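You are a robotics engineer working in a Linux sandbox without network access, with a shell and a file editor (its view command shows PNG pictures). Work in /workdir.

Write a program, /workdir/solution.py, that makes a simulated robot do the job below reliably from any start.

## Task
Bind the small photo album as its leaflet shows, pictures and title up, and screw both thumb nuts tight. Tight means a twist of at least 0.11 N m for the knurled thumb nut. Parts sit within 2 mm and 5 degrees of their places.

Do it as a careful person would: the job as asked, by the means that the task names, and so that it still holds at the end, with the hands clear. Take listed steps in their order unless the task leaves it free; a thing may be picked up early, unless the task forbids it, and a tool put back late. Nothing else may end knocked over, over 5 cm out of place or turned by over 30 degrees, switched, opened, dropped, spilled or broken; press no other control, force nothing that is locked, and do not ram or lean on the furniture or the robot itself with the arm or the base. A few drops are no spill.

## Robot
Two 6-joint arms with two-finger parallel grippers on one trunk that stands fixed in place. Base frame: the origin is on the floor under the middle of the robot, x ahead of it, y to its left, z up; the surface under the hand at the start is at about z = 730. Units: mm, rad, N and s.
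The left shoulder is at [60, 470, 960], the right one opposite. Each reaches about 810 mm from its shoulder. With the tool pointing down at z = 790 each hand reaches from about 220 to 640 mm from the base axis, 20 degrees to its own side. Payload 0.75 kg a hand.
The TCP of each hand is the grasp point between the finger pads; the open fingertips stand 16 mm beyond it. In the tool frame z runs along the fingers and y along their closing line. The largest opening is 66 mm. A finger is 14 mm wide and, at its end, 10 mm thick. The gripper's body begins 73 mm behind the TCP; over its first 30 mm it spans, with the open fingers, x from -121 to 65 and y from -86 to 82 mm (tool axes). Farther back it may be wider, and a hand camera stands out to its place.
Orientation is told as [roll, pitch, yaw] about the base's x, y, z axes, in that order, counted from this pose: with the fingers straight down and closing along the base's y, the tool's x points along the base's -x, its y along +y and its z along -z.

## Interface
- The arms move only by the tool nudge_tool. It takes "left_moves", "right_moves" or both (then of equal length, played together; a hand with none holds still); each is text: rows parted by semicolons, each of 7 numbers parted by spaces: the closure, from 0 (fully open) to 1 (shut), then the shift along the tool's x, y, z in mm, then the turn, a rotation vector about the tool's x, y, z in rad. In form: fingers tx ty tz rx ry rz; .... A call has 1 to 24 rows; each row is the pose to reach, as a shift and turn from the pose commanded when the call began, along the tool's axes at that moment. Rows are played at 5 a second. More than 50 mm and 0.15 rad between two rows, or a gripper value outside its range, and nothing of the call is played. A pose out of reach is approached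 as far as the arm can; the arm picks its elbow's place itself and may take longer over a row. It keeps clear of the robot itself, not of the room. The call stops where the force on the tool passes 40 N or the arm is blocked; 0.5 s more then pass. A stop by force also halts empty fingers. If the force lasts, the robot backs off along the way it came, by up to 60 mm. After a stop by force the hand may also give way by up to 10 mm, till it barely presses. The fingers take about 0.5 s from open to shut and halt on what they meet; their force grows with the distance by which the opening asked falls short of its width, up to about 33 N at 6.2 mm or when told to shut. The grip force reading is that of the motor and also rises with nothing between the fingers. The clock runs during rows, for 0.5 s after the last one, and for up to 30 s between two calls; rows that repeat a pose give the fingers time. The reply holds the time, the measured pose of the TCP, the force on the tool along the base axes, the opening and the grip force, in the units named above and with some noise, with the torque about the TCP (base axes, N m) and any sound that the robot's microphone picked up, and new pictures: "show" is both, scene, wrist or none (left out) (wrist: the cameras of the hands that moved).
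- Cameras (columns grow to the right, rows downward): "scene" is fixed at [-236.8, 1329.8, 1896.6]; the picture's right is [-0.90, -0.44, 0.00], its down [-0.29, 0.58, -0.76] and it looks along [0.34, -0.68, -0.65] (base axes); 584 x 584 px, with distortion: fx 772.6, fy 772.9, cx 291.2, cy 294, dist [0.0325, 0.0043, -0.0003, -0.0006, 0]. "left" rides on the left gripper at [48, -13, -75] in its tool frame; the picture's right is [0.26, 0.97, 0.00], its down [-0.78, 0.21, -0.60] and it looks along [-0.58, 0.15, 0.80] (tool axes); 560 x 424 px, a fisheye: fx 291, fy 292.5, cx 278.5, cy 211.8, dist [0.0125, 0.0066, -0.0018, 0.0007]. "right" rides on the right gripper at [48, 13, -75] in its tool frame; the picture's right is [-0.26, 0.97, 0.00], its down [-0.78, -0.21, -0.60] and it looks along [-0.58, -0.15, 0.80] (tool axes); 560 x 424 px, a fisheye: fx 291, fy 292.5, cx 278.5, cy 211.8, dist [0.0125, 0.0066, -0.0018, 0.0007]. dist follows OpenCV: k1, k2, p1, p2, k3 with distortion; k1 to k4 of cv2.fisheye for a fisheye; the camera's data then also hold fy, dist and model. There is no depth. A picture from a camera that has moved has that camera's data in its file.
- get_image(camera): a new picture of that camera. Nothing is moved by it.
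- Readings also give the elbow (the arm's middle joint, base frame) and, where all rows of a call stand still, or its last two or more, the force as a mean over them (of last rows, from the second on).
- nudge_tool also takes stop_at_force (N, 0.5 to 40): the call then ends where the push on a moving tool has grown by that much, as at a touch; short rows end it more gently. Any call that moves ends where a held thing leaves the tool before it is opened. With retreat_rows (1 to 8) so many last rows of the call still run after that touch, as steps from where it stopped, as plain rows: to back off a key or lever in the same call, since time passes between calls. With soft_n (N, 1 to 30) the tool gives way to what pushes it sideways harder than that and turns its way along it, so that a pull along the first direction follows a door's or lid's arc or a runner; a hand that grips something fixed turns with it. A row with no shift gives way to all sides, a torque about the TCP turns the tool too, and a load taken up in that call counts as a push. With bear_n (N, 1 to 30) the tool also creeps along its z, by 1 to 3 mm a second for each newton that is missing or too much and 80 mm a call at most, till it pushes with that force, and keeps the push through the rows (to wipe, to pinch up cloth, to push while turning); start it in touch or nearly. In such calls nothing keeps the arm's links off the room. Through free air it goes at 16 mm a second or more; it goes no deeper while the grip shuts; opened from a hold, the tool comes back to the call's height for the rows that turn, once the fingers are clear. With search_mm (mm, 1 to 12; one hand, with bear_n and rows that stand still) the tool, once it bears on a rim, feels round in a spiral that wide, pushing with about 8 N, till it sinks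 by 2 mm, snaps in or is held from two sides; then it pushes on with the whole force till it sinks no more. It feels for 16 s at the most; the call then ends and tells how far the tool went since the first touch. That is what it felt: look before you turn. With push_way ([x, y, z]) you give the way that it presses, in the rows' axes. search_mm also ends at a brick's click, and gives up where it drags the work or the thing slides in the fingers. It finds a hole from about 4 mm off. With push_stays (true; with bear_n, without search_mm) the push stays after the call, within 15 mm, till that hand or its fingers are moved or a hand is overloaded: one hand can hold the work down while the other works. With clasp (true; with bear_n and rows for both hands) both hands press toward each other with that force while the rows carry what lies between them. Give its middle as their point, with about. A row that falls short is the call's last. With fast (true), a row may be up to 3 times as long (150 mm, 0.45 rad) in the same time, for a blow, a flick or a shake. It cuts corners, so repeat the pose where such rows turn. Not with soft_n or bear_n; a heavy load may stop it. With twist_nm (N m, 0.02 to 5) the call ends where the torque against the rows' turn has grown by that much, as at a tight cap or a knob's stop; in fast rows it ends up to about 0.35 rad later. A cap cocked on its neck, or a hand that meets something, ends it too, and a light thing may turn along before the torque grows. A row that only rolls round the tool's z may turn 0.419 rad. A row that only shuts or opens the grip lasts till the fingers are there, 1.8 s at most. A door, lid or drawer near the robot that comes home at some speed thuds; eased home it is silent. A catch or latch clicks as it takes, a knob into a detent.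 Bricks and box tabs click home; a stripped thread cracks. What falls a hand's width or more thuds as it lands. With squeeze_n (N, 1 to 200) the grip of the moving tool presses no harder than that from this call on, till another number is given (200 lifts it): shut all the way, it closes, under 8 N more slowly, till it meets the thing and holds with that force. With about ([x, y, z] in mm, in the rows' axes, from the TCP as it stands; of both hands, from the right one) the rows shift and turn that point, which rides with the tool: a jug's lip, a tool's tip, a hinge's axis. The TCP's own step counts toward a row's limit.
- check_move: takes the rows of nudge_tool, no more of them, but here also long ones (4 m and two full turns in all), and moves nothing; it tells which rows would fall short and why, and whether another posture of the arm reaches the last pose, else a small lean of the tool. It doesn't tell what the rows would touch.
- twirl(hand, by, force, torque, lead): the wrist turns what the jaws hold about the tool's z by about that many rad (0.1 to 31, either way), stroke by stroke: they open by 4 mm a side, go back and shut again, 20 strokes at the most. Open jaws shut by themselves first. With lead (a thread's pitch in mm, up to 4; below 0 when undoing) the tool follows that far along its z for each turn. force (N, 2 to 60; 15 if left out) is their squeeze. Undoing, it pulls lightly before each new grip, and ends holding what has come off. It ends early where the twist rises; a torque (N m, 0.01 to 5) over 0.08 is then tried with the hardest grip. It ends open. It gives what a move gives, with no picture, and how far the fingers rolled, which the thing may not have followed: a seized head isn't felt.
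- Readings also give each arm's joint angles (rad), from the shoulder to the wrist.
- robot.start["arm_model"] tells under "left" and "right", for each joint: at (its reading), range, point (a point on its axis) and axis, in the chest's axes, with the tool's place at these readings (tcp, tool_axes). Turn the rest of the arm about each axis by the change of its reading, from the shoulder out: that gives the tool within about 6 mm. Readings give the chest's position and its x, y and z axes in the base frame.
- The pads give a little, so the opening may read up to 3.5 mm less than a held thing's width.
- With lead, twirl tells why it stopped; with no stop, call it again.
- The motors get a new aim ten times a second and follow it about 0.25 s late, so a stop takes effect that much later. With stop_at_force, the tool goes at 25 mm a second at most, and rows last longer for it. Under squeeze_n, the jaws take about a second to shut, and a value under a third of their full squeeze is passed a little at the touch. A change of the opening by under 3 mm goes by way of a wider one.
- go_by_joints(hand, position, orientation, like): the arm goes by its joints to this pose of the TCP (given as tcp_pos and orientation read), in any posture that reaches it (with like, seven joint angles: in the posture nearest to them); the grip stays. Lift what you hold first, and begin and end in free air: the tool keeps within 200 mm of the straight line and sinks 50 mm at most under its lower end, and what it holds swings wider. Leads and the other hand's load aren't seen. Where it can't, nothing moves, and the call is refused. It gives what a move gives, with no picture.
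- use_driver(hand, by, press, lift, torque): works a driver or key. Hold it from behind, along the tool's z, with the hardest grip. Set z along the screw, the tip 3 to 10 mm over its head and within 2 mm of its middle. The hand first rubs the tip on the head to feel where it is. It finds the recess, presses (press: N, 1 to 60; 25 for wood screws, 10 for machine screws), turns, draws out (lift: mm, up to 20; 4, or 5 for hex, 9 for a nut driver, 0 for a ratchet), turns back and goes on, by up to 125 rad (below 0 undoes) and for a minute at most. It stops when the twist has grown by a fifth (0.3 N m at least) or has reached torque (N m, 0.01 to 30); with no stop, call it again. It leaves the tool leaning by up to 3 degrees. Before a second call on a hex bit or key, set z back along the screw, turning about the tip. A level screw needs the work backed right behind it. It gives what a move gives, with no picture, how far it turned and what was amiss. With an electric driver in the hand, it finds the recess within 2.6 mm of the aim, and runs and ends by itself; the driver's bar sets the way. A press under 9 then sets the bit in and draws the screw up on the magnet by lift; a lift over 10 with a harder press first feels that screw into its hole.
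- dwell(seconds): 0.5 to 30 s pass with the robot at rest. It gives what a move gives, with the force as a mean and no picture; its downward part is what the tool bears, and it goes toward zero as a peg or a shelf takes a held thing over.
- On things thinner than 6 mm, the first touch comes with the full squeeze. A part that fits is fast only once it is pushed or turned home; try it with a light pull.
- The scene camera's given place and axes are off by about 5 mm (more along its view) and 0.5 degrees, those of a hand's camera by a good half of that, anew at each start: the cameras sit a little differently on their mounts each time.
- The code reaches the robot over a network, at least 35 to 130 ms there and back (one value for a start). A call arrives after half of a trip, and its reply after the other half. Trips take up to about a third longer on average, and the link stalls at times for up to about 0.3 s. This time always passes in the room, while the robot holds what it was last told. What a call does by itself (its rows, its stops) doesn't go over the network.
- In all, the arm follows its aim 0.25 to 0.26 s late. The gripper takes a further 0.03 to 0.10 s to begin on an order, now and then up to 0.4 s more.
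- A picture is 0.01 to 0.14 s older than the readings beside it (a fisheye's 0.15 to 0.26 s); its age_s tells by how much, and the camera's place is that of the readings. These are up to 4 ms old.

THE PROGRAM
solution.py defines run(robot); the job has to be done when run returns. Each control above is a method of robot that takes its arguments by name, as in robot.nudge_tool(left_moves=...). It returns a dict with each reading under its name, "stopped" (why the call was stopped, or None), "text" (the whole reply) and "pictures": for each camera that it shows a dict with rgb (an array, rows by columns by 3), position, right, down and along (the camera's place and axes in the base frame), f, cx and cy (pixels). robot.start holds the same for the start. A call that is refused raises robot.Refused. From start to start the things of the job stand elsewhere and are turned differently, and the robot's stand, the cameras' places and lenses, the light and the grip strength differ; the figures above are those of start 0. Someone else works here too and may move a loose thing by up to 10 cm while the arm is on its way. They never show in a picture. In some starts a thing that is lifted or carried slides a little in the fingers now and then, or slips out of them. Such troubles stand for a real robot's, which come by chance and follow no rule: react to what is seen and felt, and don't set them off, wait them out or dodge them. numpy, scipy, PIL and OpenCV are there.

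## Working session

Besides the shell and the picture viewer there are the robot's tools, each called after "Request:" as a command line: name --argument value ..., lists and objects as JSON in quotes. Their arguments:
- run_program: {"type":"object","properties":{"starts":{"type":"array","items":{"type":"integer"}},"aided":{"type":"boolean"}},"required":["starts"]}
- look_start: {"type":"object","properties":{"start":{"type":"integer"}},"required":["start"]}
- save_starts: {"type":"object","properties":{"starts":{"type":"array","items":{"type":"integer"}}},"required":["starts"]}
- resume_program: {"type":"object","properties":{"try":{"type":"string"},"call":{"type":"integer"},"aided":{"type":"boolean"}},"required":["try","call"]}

Start 0 reads:
time: 0.0
left_tcp_pos: [412.2, 229.4, 984.9]
left_orientation: [0.007, 0.007, -0.002]
left_wrist_force: [0.4, 0.7, 0.0]
left_ft_torque: [0.03, -0.02, -0.02]
left_gripper_width: 66.1
left_gripper_force: 0.1
left_joint angles: [0.6, 0.255, 0.0, 1.485, -0.002, 1.412, 0.597]
left_elbow: [168.8, 397.3, 1237.6]
right_tcp_pos: [351.3, -43.4, 983.2]
right_orientation: [-0.01, 0.009, 0.003]
right_wrist_force: [-0.5, -0.6, 0.1]
right_ft_torque: [-0.06, -0.02, -0.03]
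right_gripper_width: 65.9
right_gripper_force: 0.0
right_joint angles: [0.97, 0.604, 0.0, 0.935, 0.002, 1.616, 0.967]
right_elbow: [186.7, -291.0, 1172.1]
chest position: [-0.2, 0.2, 960.0]
chest axes: [[1.0, 0.0, 0.0], [0.0, 1.0, 0.0], [0.0, 0.0, 1.0]]
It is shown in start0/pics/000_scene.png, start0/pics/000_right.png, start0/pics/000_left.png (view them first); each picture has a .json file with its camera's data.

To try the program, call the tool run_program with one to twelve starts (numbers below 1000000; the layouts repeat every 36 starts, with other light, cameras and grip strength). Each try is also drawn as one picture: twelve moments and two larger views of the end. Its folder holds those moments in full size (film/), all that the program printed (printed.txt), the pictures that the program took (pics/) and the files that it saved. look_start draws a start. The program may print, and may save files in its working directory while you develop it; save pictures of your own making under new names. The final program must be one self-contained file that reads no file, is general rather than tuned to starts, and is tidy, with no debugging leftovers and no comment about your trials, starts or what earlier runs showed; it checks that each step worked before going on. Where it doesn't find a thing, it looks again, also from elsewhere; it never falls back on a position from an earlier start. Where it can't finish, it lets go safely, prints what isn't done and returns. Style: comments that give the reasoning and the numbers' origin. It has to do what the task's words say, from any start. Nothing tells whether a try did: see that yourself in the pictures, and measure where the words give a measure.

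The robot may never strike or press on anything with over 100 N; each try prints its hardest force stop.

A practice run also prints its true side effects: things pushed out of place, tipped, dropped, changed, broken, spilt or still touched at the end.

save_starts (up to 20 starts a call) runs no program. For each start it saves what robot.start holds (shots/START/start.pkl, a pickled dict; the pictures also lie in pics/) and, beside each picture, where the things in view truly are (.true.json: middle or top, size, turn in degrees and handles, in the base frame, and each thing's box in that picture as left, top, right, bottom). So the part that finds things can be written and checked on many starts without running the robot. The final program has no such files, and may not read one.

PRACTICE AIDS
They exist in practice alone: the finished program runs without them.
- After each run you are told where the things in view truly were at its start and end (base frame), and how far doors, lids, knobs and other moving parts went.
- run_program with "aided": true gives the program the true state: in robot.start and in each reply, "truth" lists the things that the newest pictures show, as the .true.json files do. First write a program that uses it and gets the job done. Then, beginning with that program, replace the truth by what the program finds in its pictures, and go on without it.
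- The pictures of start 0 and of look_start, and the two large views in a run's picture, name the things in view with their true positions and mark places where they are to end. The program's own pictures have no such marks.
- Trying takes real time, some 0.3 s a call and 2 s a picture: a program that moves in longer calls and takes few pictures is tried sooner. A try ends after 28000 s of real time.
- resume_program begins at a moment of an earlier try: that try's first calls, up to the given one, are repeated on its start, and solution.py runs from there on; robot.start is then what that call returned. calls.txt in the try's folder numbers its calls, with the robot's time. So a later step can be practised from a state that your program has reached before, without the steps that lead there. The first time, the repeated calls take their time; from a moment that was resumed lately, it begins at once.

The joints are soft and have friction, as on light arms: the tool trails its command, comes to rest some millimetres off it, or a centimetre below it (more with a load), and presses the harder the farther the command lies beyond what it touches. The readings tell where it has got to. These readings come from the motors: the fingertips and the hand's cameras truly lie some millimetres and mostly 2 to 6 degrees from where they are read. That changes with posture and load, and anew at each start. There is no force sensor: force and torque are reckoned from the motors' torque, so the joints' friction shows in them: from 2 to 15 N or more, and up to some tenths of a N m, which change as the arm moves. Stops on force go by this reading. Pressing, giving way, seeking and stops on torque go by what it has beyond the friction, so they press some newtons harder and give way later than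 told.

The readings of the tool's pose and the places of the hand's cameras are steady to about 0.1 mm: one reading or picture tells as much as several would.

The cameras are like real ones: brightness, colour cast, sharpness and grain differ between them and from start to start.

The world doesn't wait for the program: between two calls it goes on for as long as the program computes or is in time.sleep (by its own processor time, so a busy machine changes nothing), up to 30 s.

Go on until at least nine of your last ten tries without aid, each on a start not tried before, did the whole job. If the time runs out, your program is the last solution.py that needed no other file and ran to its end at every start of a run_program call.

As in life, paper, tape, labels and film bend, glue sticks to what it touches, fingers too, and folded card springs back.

```bash
cd /workdir; ls -laR . | head -50; cat start0/pics/*.json; nproc; free -g; python3 -c "import cv2, scipy, numpy; print(cv2.__version__, scipy.__version__, numpy.__version__)"
```

```text
.:
total 16
drwxr-xr-x  4 agent agent 4096 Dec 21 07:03 .
drwxr-xr-x 22 root  root  4096 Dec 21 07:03 ..
drwxr-xr-x  2 agent agent 4096 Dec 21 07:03 pics
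drwxr-xr-x  3 agent agent 4096 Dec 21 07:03 start0

./pics:
total 8
drwxr-xr-x 2 agent agent 4096 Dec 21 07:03 .
drwxr-xr-x 4 agent agent 4096 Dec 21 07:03 ..

./start0:
total 12
drwxr-xr-x 3 agent agent 4096 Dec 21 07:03 .
drwxr-xr-x 4 agent agent 4096 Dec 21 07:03 ..
drwxr-xr-x 2 agent agent 4096 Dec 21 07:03 pics

./start0/pics:
total 1120
drwxr-xr-x 2 agent agent   4096 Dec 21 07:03 .
drwxr-xr-x 3 agent agent   4096 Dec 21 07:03 ..
-rw-r--r-- 1 agent agent    270 Jan  1  1970 000_left.json
-rw-r--r-- 1 agent agent 337819 Jan  1  1970 000_left.png
-rw-r--r-- 1 agent agent    274 Jan  1  1970 000_right.json
-rw-r--r-- 1 agent agent 320190 Jan  1  1970 000_right.png
-rw-r--r-- 1 agent agent    275 Jan  1  1970 000_scene.json
-rw-r--r-- 1 agent agent 462065 Jan  1  1970 000_scene.png
{"position": [364.6, 215.5, 1059.5], "right": [-0.2531, 0.9673, 0.0085], "down": [0.7801, 0.199, 0.5932], "along": [0.5721, 0.1569, -0.805], "f": 291.0, "cx": 278.5, "cy": 211.8, "fy": 292.5, "dist": [0.0125, 0.0066, -0.0018, 0.0007], "model": "fisheye", "age_s": 0.241}{"position": [303.0, -30.8, 1058.5], "right": [0.2538, 0.9672, -0.0116], "down": [0.7804, -0.1977, 0.5933], "along": [0.5715, -0.1596, -0.8049], "f": 291.0, "cx": 278.5, "cy": 211.8, "fy": 292.5, "dist": [0.0125, 0.0066, -0.0018, 0.0007], "model": "fisheye", "age_s": 0.205}{"position": [-236.8, 1329.8, 1896.6], "right": [-0.8972, -0.4416, 0.0], "down": [-0.2854, 0.58, -0.763], "along": [0.3369, -0.6846, -0.6464], "f": 772.6, "cx": 291.2, "cy": 294.0, "fy": 772.9, "dist": [0.0325, 0.0043, -0.0003, -0.0006, 0], "model": "radial", "age_s": 0.082}2
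               total        used        free      shared  buff/cache   available
Mem:               3           0           3           0           0           3
Swap:              0           0           0
4.12.0 1.16.1 2.3.5
```

View /workdir/start0/pics/000_scene.png

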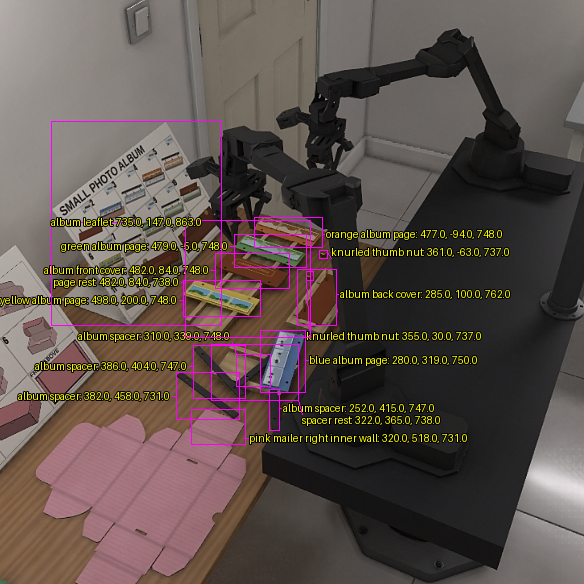

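View /workdir/start0/pics/000_right.png

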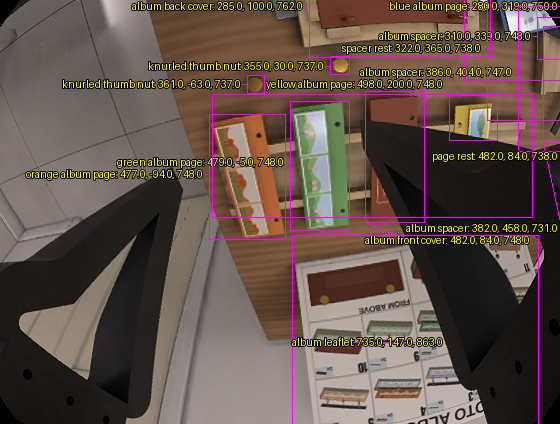

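View /workdir/start0/pics/000_left.png

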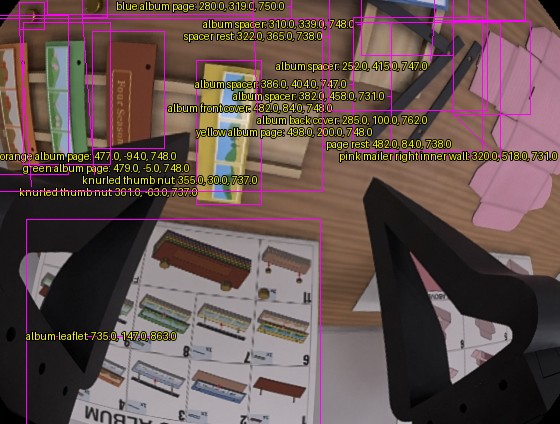

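Request:
save_starts --starts '[0,1,2,3,4,5,6,7,8,9,10,11,12,13,14,15,16,17,18,19]'

```text
shots/0: start.pkl, pics/000_scene.true.json, pics/000_right.true.json, pics/000_left.true.json
shots/1: start.pkl, pics/000_scene.true.json, pics/000_right.true.json, pics/000_left.true.json
shots/2: start.pkl, pics/000_scene.true.json, pics/000_right.true.json, pics/000_left.true.json
shots/3: start.pkl, pics/000_scene.true.json, pics/000_right.true.json, pics/000_left.true.json
shots/4: start.pkl, pics/000_scene.true.json, pics/000_right.true.json, pics/000_left.true.json
shots/5: start.pkl, pics/000_scene.true.json, pics/000_right.true.json, pics/000_left.true.json
shots/6: start.pkl, pics/000_scene.true.json, pics/000_right.true.json, pics/000_left.true.json
shots/7: start.pkl, pics/000_scene.true.json, pics/000_right.true.json, pics/000_left.true.json
shots/8: start.pkl, pics/000_scene.true.json, pics/000_right.true.json, pics/000_left.true.json
shots/9: start.pkl, pics/000_scene.true.json, pics/000_right.true.json, pics/000_left.true.json
shots/10: start.pkl, pics/000_scene.true.json, pics/000_right.true.json, pics/000_left.true.json
shots/11: start.pkl, pics/000_scene.true.json, pics/000_right.true.json, pics/000_left.true.json
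shots/12: start.pkl, pics/000_scene.true.json, pics/000_right.true.json, pics/000_left.true.json
shots/13: start.pkl, pics/000_scene.true.json, pics/000_right.true.json, pics/000_left.true.json
shots/14: start.pkl, pics/000_scene.true.json, pics/000_right.true.json, pics/000_left.true.json
shots/15: start.pkl, pics/000_scene.true.json, pics/000_right.true.json, pics/000_left.true.json
shots/16: start.pkl, pics/000_scene.true.json, pics/000_right.true.json, pics/000_left.true.json
shots/17: start.pkl, pics/000_scene.true.json, pics/000_right.true.json, pics/000_left.true.json
shots/18: start.pkl, pics/000_scene.true.json, pics/000_right.true.json, pics/000_left.true.json
shots/19: start.pkl, pics/000_scene.true.json, pics/000_right.true.json, pics/000_left.true.json
```

```bash
cd /workdir; ls shots/0 shots/0/pics; cat shots/0/pics/000_scene.true.json; python3 -c "
import pickle
d=pickle.load(open('shots/0/start.pkl','rb'))
for k,v in d.items():
    if k=='pictures':
        for c,p in v.items(): print(c,{a:(b if a!='rgb' else b.shape) for a,b in p.items()})
    else: print(k,repr(v))
"
```

```text
shots/0:
pics
start.pkl

shots/0/pics:
000_left.json
000_left.png
000_left.true.json
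000_right.json
000_right.png
000_right.true.json
000_scene.json
000_scene.png
000_scene.true.json
{"time_s": 0.0, "things": [{"name": "blue album page", "centre": [280.0, 319.0, 750.0], "size": [170.0, 58.0, 5.0], "yaw": 104.0, "tilt": 4, "foot_top_z": [744.0, 756.0], "box": [260, 330, 305, 392]}, {"name": "album spacer", "centre": [252.0, 415.0, 747.0], "size": [170.0, 15.0, 3.0], "yaw": 119.0, "tilt": 0, "foot_top_z": [746.0, 749.0], "box": [269, 389, 279, 430]}, {"name": "orange album page", "centre": [477.0, -94.0, 748.0], "size": [170.0, 58.0, 5.0], "yaw": -1.0, "tilt": 0, "foot_top_z": [746.0, 751.0], "box": [254, 217, 322, 247]}, {"name": "album spacer", "centre": [310.0, 339.0, 748.0], "size": [170.0, 15.0, 3.0], "yaw": 78.0, "tilt": 3, "foot_top_z": [743.0, 754.0], "box": [236, 354, 270, 386]}, {"name": "yellow album page", "centre": [498.0, 200.0, 748.0], "size": [170.0, 58.0, 5.0], "yaw": -179.0, "tilt": 0, "foot_top_z": [746.0, 751.0], "box": [183, 280, 260, 316]}, {"name": "album spacer", "centre": [386.0, 404.0, 747.0], "size": [170.0, 15.0, 3.0], "yaw": -27.0, "tilt": 0, "foot_top_z": [746.0, 749.0], "box": [193, 345, 245, 398]}, {"name": "green album page", "centre": [479.0, -5.0, 748.0], "size": [170.0, 58.0, 5.0], "yaw": -1.0, "tilt": 0, "foot_top_z": [746.0, 751.0], "box": [234, 234, 306, 267]}, {"name": "album spacer", "centre": [382.0, 458.0, 731.0], "size": [170.0, 15.0, 3.0], "yaw": 164.0, "tilt": 0, "foot_top_z": [730.0, 733.0], "box": [176, 372, 239, 419]}, {"name": "album front cover", "centre": [482.0, 84.0, 748.0], "size": [170.0, 58.0, 4.0], "yaw": -1.0, "tilt": 0, "foot_top_z": [746.0, 750.0], "box": [215, 253, 289, 288]}, {"name": "knurled thumb nut", "centre": [355.0, 30.0, 737.0], "size": [17.0, 17.0, 13.0], "yaw": 93.0, "tilt": 0, "foot_top_z":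 [730.0, 743.0], "box": [306, 271, 313, 280]}, {"name": "knurled thumb nut", "centre": [361.0, -63.0, 737.0], "size": [17.0, 17.0, 13.0], "yaw": -36.0, "tilt": 0, "foot_top_z": [730.0, 743.0], "box": [319, 250, 327, 258]}, {"name": "album back cover", "centre": [285.0, 100.0, 762.0], "size": [170.0, 58.0, 36.0], "yaw": -90.0, "tilt": 0, "foot_top_z": [744.0, 780.0], "box": [297, 269, 336, 325]}, {"name": "spacer rest", "centre": [322.0, 365.0, 738.0], "size": [156.0, 92.0, 16.0], "yaw": 2.0, "tilt": 0, "foot_top_z": [730.0, 746.0], "box": [211, 344, 298, 400]}, {"name": "page rest", "centre": [482.0, 84.0, 738.0], "size": [430.0, 92.0, 16.0], "yaw": -91.0, "tilt": 0, "foot_top_z": [730.0, 746.0], "box": [185, 220, 310, 337]}, {"name": "album leaflet", "centre": [735.0, 147.0, 863.0], "size": [420.0, 193.0, 265.0], "yaw": -90.0, "tilt": 0, "foot_top_z": [730.0, 995.0], "box": [51, 121, 221, 325]}, {"name": "pink mailer right inner wall", "centre": [320.0, 518.0, 731.0], "handles": [[320.0, 499.0, 731.0]], "moves": "turns", "axis": [-1.0, 0.0, 0.0], "pivot": [320.0, 545.0, 731.0], "now": -0.0, "shut_open": [90.0, 0.0], "box": [191, 409, 245, 444]}]}stopped None
text 'time: 0.0\nleft_tcp_pos: [412.2, 229.4, 984.9]\nleft_orientation: [0.007, 0.007, -0.002]\nleft_wrist_force: [0.4, 0.7, 0.0]\nleft_ft_torque: [0.03, -0.02, -0.02]\nleft_gripper_width: 66.1\nleft_gripper_force: 0.1\nleft_joint angles: [0.6, 0.255, 0.0, 1.485, -0.002, 1.412, 0.597]\nleft_elbow: [168.8, 397.3, 1237.6]\nright_tcp_pos: [351.3, -43.4, 983.2]\nright_orientation: [-0.01, 0.009, 0.003]\nright_wrist_force: [-0.5, -0.6, 0.1]\nright_ft_torque: [-0.06, -0.02, -0.03]\nright_gripper_width: 65.9\nright_gripper_force: 0.0\nright_joint angles: [0.97, 0.604, 0.0, 0.935, 0.002, 1.616, 0.967]\nright_elbow: [186.7,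 -291.0, 1172.1]\nchest position: [-0.2, 0.2, 960.0]\nchest axes: [[1.0, 0.0, 0.0], [0.0, 1.0, 0.0], [0.0, 0.0, 1.0]]'
time 0.0
left_tcp_pos [412.2, 229.4, 984.9]
left_orientation [0.007, 0.007, -0.002]
left_wrist_force [0.4, 0.7, 0.0]
left_ft_torque [0.03, -0.02, -0.02]
left_gripper_width 66.1
left_gripper_force 0.1
left_joint angles [0.6, 0.255, 0.0, 1.485, -0.002, 1.412, 0.597]
left_elbow [168.8, 397.3, 1237.6]
right_tcp_pos [351.3, -43.4, 983.2]
right_orientation [-0.01, 0.009, 0.003]
right_wrist_force [-0.5, -0.6, 0.1]
right_ft_torque [-0.06, -0.02, -0.03]
right_gripper_width 65.9
right_gripper_force 0.0
right_joint angles [0.97, 0.604, 0.0, 0.935, 0.002, 1.616, 0.967]
right_elbow [186.7, -291.0, 1172.1]
chest position [-0.2, 0.2, 960.0]
chest axes [[1.0, 0.0, 0.0], [0.0, 1.0, 0.0], [0.0, 0.0, 1.0]]
scene {'position': array([-236.8, 1329.8, 1896.6]), 'right': array([-0.8972, -0.4416,  0.    ]), 'down': array([-0.2854,  0.58  , -0.763 ]), 'along': array([ 0.3369, -0.6846, -0.6464]), 'f': 772.6, 'cx': 291.2, 'cy': 294.0, 'fy': 772.9, 'dist': array([ 0.0325,  0.0043, -0.0003, -0.0006,  0.    ]), 'model': 'radial', 'age_s': 0.082, 'rgb': (584, 584, 3)}
right {'position': array([ 303. ,  -30.8, 1058.5]), 'right': array([ 0.2538,  0.9672, -0.0116]), 'down': array([ 0.7804, -0.1977,  0.5933]), 'along': array([ 0.5715, -0.1596, -0.8049]), 'f': 291.0, 'cx': 278.5, 'cy': 211.8, 'fy': 292.5, 'dist': array([ 0.0125,  0.0066, -0.0018,  0.0007]), 'model': 'fisheye', 'age_s': 0.205, 'rgb': (424, 560, 3)}
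left {'position': array([ 364.6,  215.5, 1059.5]), 'right': array([-0.2531,  0.9673,  0.0085]), 'down': array([0.7801, 0.199 , 0.5932]), 'along': array([ 0.5721,  0.1569, -0.805 ]), 'f': 291.0, 'cx': 278.5, 'cy': 211.8, 'fy': 292.5, 'dist': array([ 0.0125,  0.0066, -0.0018,  0.0007]), 'model': 'fisheye', 'age_s': 0.241, 'rgb': (424, 560, 3)}
arm_model {'left': {'at': [0.59987, 0.25464, 0.0, 1.48597, -0.0014, 1.41215, 0.5976], 'range': [[-3.05433, 3.05433], [-1.81514, 1.22173], [0.0, 0.0], [0.03491, 3.10669], [-3.05433, 3.05433], [-1.8326, 2.19911], [-3.05433, 3.05433]], 'point': [[60.0, 470.0, -48.0], [60.0, 470.0, 0.0], [60.0, 470.0, 0.0], [170.0, 394.8, 275.3], [332.7, 283.5, 241.5], [414.0, 227.9, 224.6], [413.1, 228.7, 119.9]], 'axis': [[0.0, 0.0, -1.0], [0.5645, 0.8254, 0.0], [0.0, 0.0, 0.0], [0.5645, 0.8254, 0.0], [-0.8136, 0.5564, 0.169], [0.5647, 0.8253, 0.0014], [0.0085, -0.0075, 0.9999]], 'slides': [False, False, False, False, False, False, False], 'tcp': [412.4, 229.4, 24.9], 'tool_axes': [[-1.0, 0.0015, 0.0077], [0.0016, 1.0, 0.0075], [-0.0077, 0.0075, -0.9999]]}, 'right': {'at': [0.9711, 0.60319, 0.0, 0.93515, 0.00175, 1.61635, 0.96709], 'range': [[-3.05433, 3.05433], [-1.81514, 1.22173], [0.0, 0.0], [0.03491, 3.10669], [-3.05433, 3.05433], [-1.8326, 2.19911], [-3.05433, 3.05433]], 'point': [[60.0, -470.0, -48.1], [60.0, -470.0, 0.0], [60.0, -470.0, 0.0], [183.7, -289.0, 213.3], [296.5, -124.0, 219.8], [352.9, -41.5, 223.1], [352.0, -42.5, 118.3]], 'axis': [[0.0, 0.0, 1.0], [-0.8255, 0.5644, 0.0], [0.0, 0.0, 0.0], [-0.8255, 0.5644, 0.0], [0.5641, 0.8251, 0.0325], [-0.8255, 0.5643, 0.0018], [-0.0088, -0.0097, -0.9999]], 'slides': [False, False, False, False, False, False, False], 'tcp': [351.3, -43.5, 23.3], 'tool_axes': [[-1.0, -0.0033, 0.008], [-0.0034, 0.9999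, -0.0097], [-0.008, -0.0097, -0.9999]]}}
```

Request:
save_starts --starts '[20,21,22,23,24,25,26,27,28,29,30,31,32,33,34,35]'

```text
shots/20: start.pkl, pics/000_scene.true.json, pics/000_right.true.json, pics/000_left.true.json
shots/21: start.pkl, pics/000_scene.true.json, pics/000_right.true.json, pics/000_left.true.json
shots/22: start.pkl, pics/000_scene.true.json, pics/000_right.true.json, pics/000_left.true.json
shots/23: start.pkl, pics/000_scene.true.json, pics/000_right.true.json, pics/000_left.true.json
shots/24: start.pkl, pics/000_scene.true.json, pics/000_right.true.json, pics/000_left.true.json
shots/25: start.pkl, pics/000_scene.true.json, pics/000_right.true.json, pics/000_left.true.json
shots/26: start.pkl, pics/000_scene.true.json, pics/000_right.true.json, pics/000_left.true.json
shots/27: start.pkl, pics/000_scene.true.json, pics/000_right.true.json, pics/000_left.true.json
shots/28: start.pkl, pics/000_scene.true.json, pics/000_right.true.json, pics/000_left.true.json
shots/29: start.pkl, pics/000_scene.true.json, pics/000_right.true.json, pics/000_left.true.json
shots/30: start.pkl, pics/000_scene.true.json, pics/000_right.true.json, pics/000_left.true.json
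shots/31: start.pkl, pics/000_scene.true.json, pics/000_right.true.json, pics/000_left.true.json
shots/32: start.pkl, pics/000_scene.true.json, pics/000_right.true.json, pics/000_left.true.json
shots/33: start.pkl, pics/000_scene.true.json, pics/000_right.true.json, pics/000_left.true.json
shots/34: start.pkl, pics/000_scene.true.json, pics/000_right.true.json, pics/000_left.true.json
shots/35: start.pkl, pics/000_scene.true.json, pics/000_right.true.json, pics/000_left.true.json
```

```bash
cd /workdir; mkdir -p tools view; cat > tools/montage.py <<'E'
import pickle,cv2,numpy as np,sys
def load(s): return pickle.load(open(f'/workdir/shots/{s}/start.pkl','rb'))
if __name__=='__main__':
    for k in range(4):
        ims=[load(s)['pictures']['scene']['rgb'] for s in range(9*k,9*k+9)]
        ims=[cv2.putText(i.copy(),str(9*k+j),(10,30),0,1,(255,255,0),2) for j,i in enumerate(ims)]
        M=np.vstack([np.hstack(ims[3*r:3*r+3]) for r in range(3)])
        cv2.imwrite(f'view/scene{k}.png',M[...,::-1])
E
python3 tools/montage.py
python3 - <<'E'
import json,pickle
for s in range(36):
    d=pickle.load(open(f'/workdir/shots/{s}/start.pkl','rb'))
    T={}
    print('---',s,d['left_tcp_pos'],d['right_tcp_pos'],d['chest position'],d['pictures']['scene']['position'], d['arm_model']['left']['point'][1])
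    t=json.load(open(f'/workdir/shots/{s}/pics/000_scene.true.json'))['things']
    if s<6:
      for x in t: print('   ',x['name'],x['centre'],x.get('size'),x.get('yaw'),x.get('tilt'))
E
```

```text
--- 0 [412.2, 229.4, 984.9] [351.3, -43.4, 983.2] [-0.2, 0.2, 960.0] [-236.8 1329.8 1896.6] [60.0, 470.0, 0.0]
    blue album page [280.0, 319.0, 750.0] [170.0, 58.0, 5.0] 104.0 4
    album spacer [252.0, 415.0, 747.0] [170.0, 15.0, 3.0] 119.0 0
    orange album page [477.0, -94.0, 748.0] [170.0, 58.0, 5.0] -1.0 0
    album spacer [310.0, 339.0, 748.0] [170.0, 15.0, 3.0] 78.0 3
    yellow album page [498.0, 200.0, 748.0] [170.0, 58.0, 5.0] -179.0 0
    album spacer [386.0, 404.0, 747.0] [170.0, 15.0, 3.0] -27.0 0
    green album page [479.0, -5.0, 748.0] [170.0, 58.0, 5.0] -1.0 0
    album spacer [382.0, 458.0, 731.0] [170.0, 15.0, 3.0] 164.0 0
    album front cover [482.0, 84.0, 748.0] [170.0, 58.0, 4.0] -1.0 0
    knurled thumb nut [355.0, 30.0, 737.0] [17.0, 17.0, 13.0] 93.0 0
    knurled thumb nut [361.0, -63.0, 737.0] [17.0, 17.0, 13.0] -36.0 0
    album back cover [285.0, 100.0, 762.0] [170.0, 58.0, 36.0] -90.0 0
    spacer rest [322.0, 365.0, 738.0] [156.0, 92.0, 16.0] 2.0 0
    page rest [482.0, 84.0, 738.0] [430.0, 92.0, 16.0] -91.0 0
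    album leaflet [735.0, 147.0, 863.0] [420.0, 193.0, 265.0] -90.0 0
    pink mailer right inner wall [320.0, 518.0, 731.0] None None None
--- 1 [268.2, 112.3, 1065.4] [330.6, -126.0, 1053.4] [-0.0, -0.1, 960.0] [  34.7 -955.8 1493.1] [60.0, 470.0, 0.0]
    blue album page [557.0, 222.0, 742.0] [170.0, 58.0, 5.0] 90.0 12
    album spacer [294.0, 200.0, 754.0] [170.0, 15.0, 3.0] -72.0 8
    orange album page [332.0, -247.0, 744.0] [170.0, 58.0, 5.0] -13.0 23
    album spacer [273.0, 12.0, 731.0] [170.0, 15.0, 3.0] 82.0 0
    yellow album page [283.0, 291.0, 745.0] [170.0, 58.0, 5.0] 95.0 8
    album spacer [561.0, 60.0, 747.0] [170.0, 15.0, 3.0] 8.0 0
    green album page [555.0, -184.0, 748.0] [170.0, 58.0, 5.0] -3.0 0
    album spacer [380.0, 301.0, 745.0] [170.0, 15.0, 3.0] 115.0 7
    album front cover [524.0, 7.0, 748.0] [170.0, 58.0, 4.0] 179.0 0
    knurled thumb nut [335.0, -234.0, 737.0] [17.0, 17.0, 13.0] 18.0 0
    knurled thumb nut [422.0, -115.0, 737.0] [17.0, 17.0, 13.0] -130.0 0
    album back cover [335.0, -50.0, 762.0] [170.0, 58.0, 36.0] -90.0 0
    spacer rest [357.0, 220.0, 738.0] [156.0, 92.0, 16.0] 18.0 0
    page rest [542.0, -8.0, 738.0] [430.0, 92.0, 16.0] -96.0 0
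    pink mailer right inner wall [369.0, 368.0, 731.0] None None None
--- 2 [378.1, 179.0, 996.0] [308.9, -172.8, 1059.1] [0.1, 0.1, 960.1] [  22.6 -829.7 1654. ] [60.0, 470.0, 0.0]
    blue album page [464.0, 76.0, 748.0] [170.0, 58.0, 5.0] -5.0 0
    album spacer [328.0, 396.0, 734.0] [170.0, 15.0, 3.0] -7.0 0
    orange album page [426.0, -235.0, 745.0] [170.0, 58.0, 5.0] 177.0 23
    album spacer [239.0, 366.0, 745.0] [170.0, 15.0, 3.0] -79.0 9
    yellow album page [404.0, 295.0, 742.0] [170.0, 58.0, 5.0] -160.0 7
    album spacer [303.0, 302.0, 747.0] [170.0, 15.0, 3.0] -92.0 0
    green album page [420.0, -136.0, 754.0] [170.0, 58.0, 5.0] -7.0 15
    album spacer [281.0, 253.0, 747.0] [170.0, 15.0, 3.0] 86.0 10
    album front cover [457.0, -13.0, 748.0] [170.0, 58.0, 4.0] -5.0 0
    knurled thumb nut [356.0, -131.0, 747.0] [17.0, 17.0, 13.0] -54.0 15
    knurled thumb nut [225.0, -114.0, 737.0] [17.0, 17.0, 13.0] 172.0 0
    spacer rest [281.0, 303.0, 738.0] [156.0, 92.0, 16.0] -2.0 0
    album back cover [285.0, 0.0, 762.0] [170.0, 58.0, 36.0] -90.0 0
    page rest [457.0, -13.0, 738.0] [430.0, 92.0, 16.0] -95.0 0
    pink mailer right inner wall [319.0, 418.0, 731.0] None None None
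    pink mailer right wall top [319.0, 448.0, 731.0] None None None
--- 3 [453.4, 261.1, 982.4] [337.3, -107.7, 999.5] [0.1, 0.1, 959.8] [  65.7 -380.2 1561.4] [60.0, 470.0, 0.0]
    blue album page [503.0, 135.0, 748.0] [170.0, 58.0, 5.0] -1.0 0
    album spacer [277.0, 323.0, 747.0] [170.0, 15.0, 3.0] 70.0 0
    orange album page [516.0, -107.0, 748.0] [170.0, 58.0, 5.0] -129.0 0
    album spacer [336.0, 375.0, 743.0] [170.0, 15.0, 3.0] 71.0 6
    yellow album page [437.0, 215.0, 750.0] [170.0, 58.0, 5.0] -180.0 2
    album spacer [371.0, 281.0, 748.0] [170.0, 15.0, 3.0] -90.0 0
    green album page [321.0, -139.0, 737.0] [170.0, 58.0, 5.0] 178.0 8
    album spacer [444.0, 340.0, 731.0] [170.0, 15.0, 3.0] 92.0 180
    album front cover [527.0, 45.0, 748.0] [170.0, 58.0, 4.0] 12.0 0
    knurled thumb nut [641.0, -145.0, 737.0] [17.0, 17.0, 13.0] -130.0 0
    knurled thumb nut [414.0, 66.0, 737.0] [17.0, 17.0, 13.0] -55.0 0
    spacer rest [350.0, 281.0, 738.0] [156.0, 92.0, 16.0] -1.0 0
    album back cover [335.0, 0.0, 762.0] [170.0, 58.0, 36.0] -90.0 0
    pink mailer right inner wall [373.0, 444.0, 731.0] None None None
    pink mailer right wall top [373.0, 474.0, 731.0] None None None
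    page rest [520.0, 34.0, 738.0] [430.0, 92.0, 16.0] -91.0 0
--- 4 [325.6, 138.4, 1001.7] [334.2, -117.2, 1040.8] [-0.0, 0.0, 960.0] [ 103.4  714.4 1455.8] [60.0, 470.0, 0.0]
    blue album page [307.0, 263.0, 751.0] [170.0, 58.0, 5.0] -73.0 2
    album spacer [296.0, 309.0, 748.0] [170.0, 15.0, 3.0] 85.0 2
    orange album page [520.0, -168.0, 748.0] [170.0, 58.0, 5.0] 0.0 0
    album spacer [257.0, 313.0, 731.0] [170.0, 15.0, 3.0] -103.0 0
    yellow album page [466.0, 155.0, 749.0] [170.0, 58.0, 5.0] -31.0 3
    album spacer [448.0, 346.0, 731.0] [170.0, 15.0, 3.0] -89.0 0
    green album page [463.0, -89.0, 748.0] [170.0, 58.0, 5.0] 5.0 1
    album spacer [415.0, 255.0, 747.0] [170.0, 15.0, 3.0] -90.0 0
    album front cover [520.0, 10.0, 748.0] [170.0, 58.0, 4.0] 0.0 0
    knurled thumb nut [284.0, -124.0, 737.0] [17.0, 17.0, 13.0] -121.0 0
    knurled thumb nut [389.0, -189.0, 737.0] [17.0, 17.0, 13.0] 143.0 0
    spacer rest [348.0, 255.0, 738.0] [156.0, 92.0, 16.0] 0.0 0
    album back cover [335.0, 0.0, 762.0] [170.0, 58.0, 36.0] -90.0 0
    page rest [520.0, 10.0, 738.0] [430.0, 92.0, 16.0] -90.0 0
    pink mailer right inner wall [370.0, 418.0, 731.0] None None None
    pink mailer right wall top [370.0, 448.0, 731.0] None None None
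--- 5 [376.5, 380.7, 1040.4] [288.0, -29.7, 1017.5] [0.1, -0.2, 960.0] [ -88.7 -433.7 1884.8] [60.0, 470.0, 0.0]
    blue album page [279.0, 270.0, 732.0] [170.0, 58.0, 5.0] 177.0 0
    album spacer [246.0, 390.0, 755.0] [170.0, 15.0, 3.0] -93.0 9
    orange album page [359.0, -84.0, 747.0] [170.0, 58.0, 5.0] 13.0 1
    album spacer [311.0, 411.0, 751.0] [170.0, 15.0, 3.0] -68.0 9
    yellow album page [288.0, 452.0, 748.0] [170.0, 58.0, 5.0] -141.0 9
    album spacer [439.0, 428.0, 731.0] [170.0, 15.0, 3.0] 137.0 0
    green album page [481.0, 19.0, 748.0] [170.0, 58.0, 5.0] -4.0 0
    album spacer [479.0, 255.0, 747.0] [170.0, 15.0, 3.0] 23.0 0
    album front cover [488.0, 107.0, 748.0] [170.0, 58.0, 4.0] -4.0 0
    knurled thumb nut [289.0, -73.0, 737.0] [17.0, 17.0, 13.0] -98.0 0
    knurled thumb nut [358.0, 192.0, 737.0] [17.0, 17.0, 13.0] 81.0 0
    album back cover [285.0, 100.0, 762.0] [170.0, 58.0, 36.0] -90.0 0
    spacer rest [312.0, 385.0, 738.0] [156.0, 92.0, 16.0] -3.0 0
    pink mailer right inner wall [320.0, 518.0, 731.0] None None None
    pink mailer right wall top [320.0, 548.0, 731.0] None None None
    page rest [488.0, 107.0, 738.0] [430.0, 92.0, 16.0] -94.0 0
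--- 6 [332.8, 120.3, 985.8] [330.7, -125.7, 1042.6] [0.1, 0.0, 960.0] [ 224.2  747.  1510.2] [60.0, 470.0, 0.0]
--- 7 [377.7, 347.6, 1015.6] [288.3, -33.3, 1042.2] [-0.2, -0.1, 959.8] [ 117.   849.7 1389.7] [60.0, 470.0, 0.0]
--- 8 [327.3, 135.7, 1059.3] [322.4, -146.5, 1027.7] [0.1, -0.1, 959.9] [  61.9  817.4 1329.2] [60.0, 470.0, 0.0]
--- 9 [414.7, 354.9, 1052.3] [289.8, -7.7, 1009.9] [0.0, -0.0, 959.9] [  71.8  877.3 1407. ] [60.0, 470.0, 0.0]
--- 10 [350.7, 226.8, 1012.0] [287.7, -32.2, 1037.4] [-0.1, -0.1, 959.9] [  23.2 1105.8 1568.2] [60.0, 470.0, 0.0]
--- 11 [407.1, 316.3, 1079.3] [347.3, -69.7, 1005.7] [-0.1, -0.1, 960.0] [-128.8 -968.1 1952.5] [60.0, 470.0, 0.0]
--- 12 [331.0, 125.0, 1027.1] [324.2, -142.6, 997.6] [-0.0, -0.1, 960.0] [ 199.8  777.3 1373.5] [60.0, 470.0, 0.0]
--- 13 [390.1, 149.3, 978.1] [368.7, -197.4, 1010.2] [-0.1, -0.0, 960.1] [ 192.2 -447.3 1610.5] [60.0, 470.0, 0.0]
--- 14 [355.2, 220.8, 1040.2] [339.9, -99.3, 1028.7] [0.2, -0.0, 959.9] [-150.7 -629.3 2250.9] [60.0, 470.0, 0.0]
--- 15 [349.3, 230.2, 1059.9] [351.3, -44.2, 1027.2] [0.0, -0.0, 960.2] [-243.7 -633.1 2219.6] [60.0, 470.0, 0.0]
--- 16 [430.4, 343.5, 994.0] [279.1, -77.3, 1041.3] [0.2, 0.0, 960.1] [ 131.   179.9 1693. ] [60.0, 470.0, 0.0]
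--- 17 [431.0, 405.5, 1015.8] [288.1, -29.8, 950.7] [-0.0, -0.0, 960.1] [-111.1 1139.8 1523.5] [60.0, 470.0, 0.0]
--- 18 [331.6, 124.8, 1047.4] [386.4, -159.0, 976.4] [0.2, -0.0, 960.0] [  74.8  776.5 1865.5] [60.0, 470.0, 0.0]
--- 19 [339.0, 102.5, 1039.8] [397.2, -264.3, 1057.9] [-0.0, -0.1, 960.1] [  71.2 -363.7 1611.6] [60.0, 470.0, 0.0]
--- 20 [273.9, 95.6, 1062.3] [375.0, -184.8, 1000.8] [-0.0, -0.0, 960.1] [-138.1 -493.4 1344.8] [60.0, 470.0, 0.0]
--- 21 [409.7, 320.3, 1042.6] [388.8, -616.9, 936.2] [-0.1, -0.0, 960.1] [-218.6 -561.7 1642.3] [60.0, 470.0, 0.0]
--- 22 [329.9, 128.9, 1028.7] [388.8, -252.2, 1022.4] [-0.1, 0.0, 959.9] [ 7.0000e-01 -3.7240e+02  1.5784e+03] [60.0, 470.0, 0.0]
--- 23 [351.1, 44.4, 1002.9] [460.8, -319.8, 985.8] [0.2, -0.0, 959.9] [  90.7 -430.6 1597.4] [60.0, 470.0, 0.0]
--- 24 [423.1, 305.3, 1018.7] [347.4, -65.0, 981.9] [0.0, -0.2, 960.0] [ 198.1  981.8 1376.3] [60.0, 470.0, 0.0]
--- 25 [358.1, 215.7, 1009.6] [282.9, -64.9, 1070.0] [0.2, -0.1, 960.0] [  79.4 -864.  1476.8] [60.0, 470.0, 0.0]
--- 26 [441.6, 269.4, 993.4] [349.9, -51.0, 970.7] [-0.1, -0.1, 959.8] [ -58.4 -175.  1520.6] [60.0, 470.0, 0.0]
--- 27 [314.0, 164.5, 1080.4] [322.1, -146.6, 1066.5] [0.0, -0.0, 960.1] [ 380.5 -606.3 1444.5] [60.0, 470.0, 0.0]
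--- 28 [344.7, 237.4, 1060.0] [288.4, -35.2, 1039.1] [-0.1, -0.0, 960.0] [ 192.4 -830.5 1532.2] [60.0, 470.0, 0.0]
--- 29 [284.2, 58.0, 1042.9] [320.5, -148.9, 1009.8] [-0.1, 0.0, 960.1] [ 194.2  738.9 1343.3] [60.0, 470.0, 0.0]
--- 30 [382.3, 169.4, 976.8] [383.2, -166.8, 973.5] [0.2, 0.1, 960.2] [ 209.2 -709.9 1337.2] [60.0, 470.0, 0.0]
--- 31 [349.8, 342.6, 1004.0] [353.3, -6.5, 981.0] [0.0, -0.1, 960.1] [ 156.8   88.7 1786.4] [60.0, 470.0, 0.0]
--- 32 [333.6, 119.7, 1021.8] [330.4, -127.1, 988.0] [0.0, 0.0, 959.9] [ 268.5 -921.2 1587.6] [60.0, 470.0, 0.0]
--- 33 [334.3, 117.7, 1046.4] [315.3, -161.8, 1075.1] [0.1, -0.0, 960.1] [ 187.5  933.5 1792.9] [60.0, 470.0, 0.0]
--- 34 [305.8, 179.9, 1078.8] [333.5, -119.6, 1032.8] [-0.0, -0.2, 960.0] [  55.1  991.8 1605.1] [60.0, 470.0, 0.0]
--- 35 [349.0, 57.7, 977.1] [380.5, -282.0, 1037.8] [0.1, 0.1, 959.9] [  27.7 -743.4 1862.9] [60.0, 470.0, 0.0]
```

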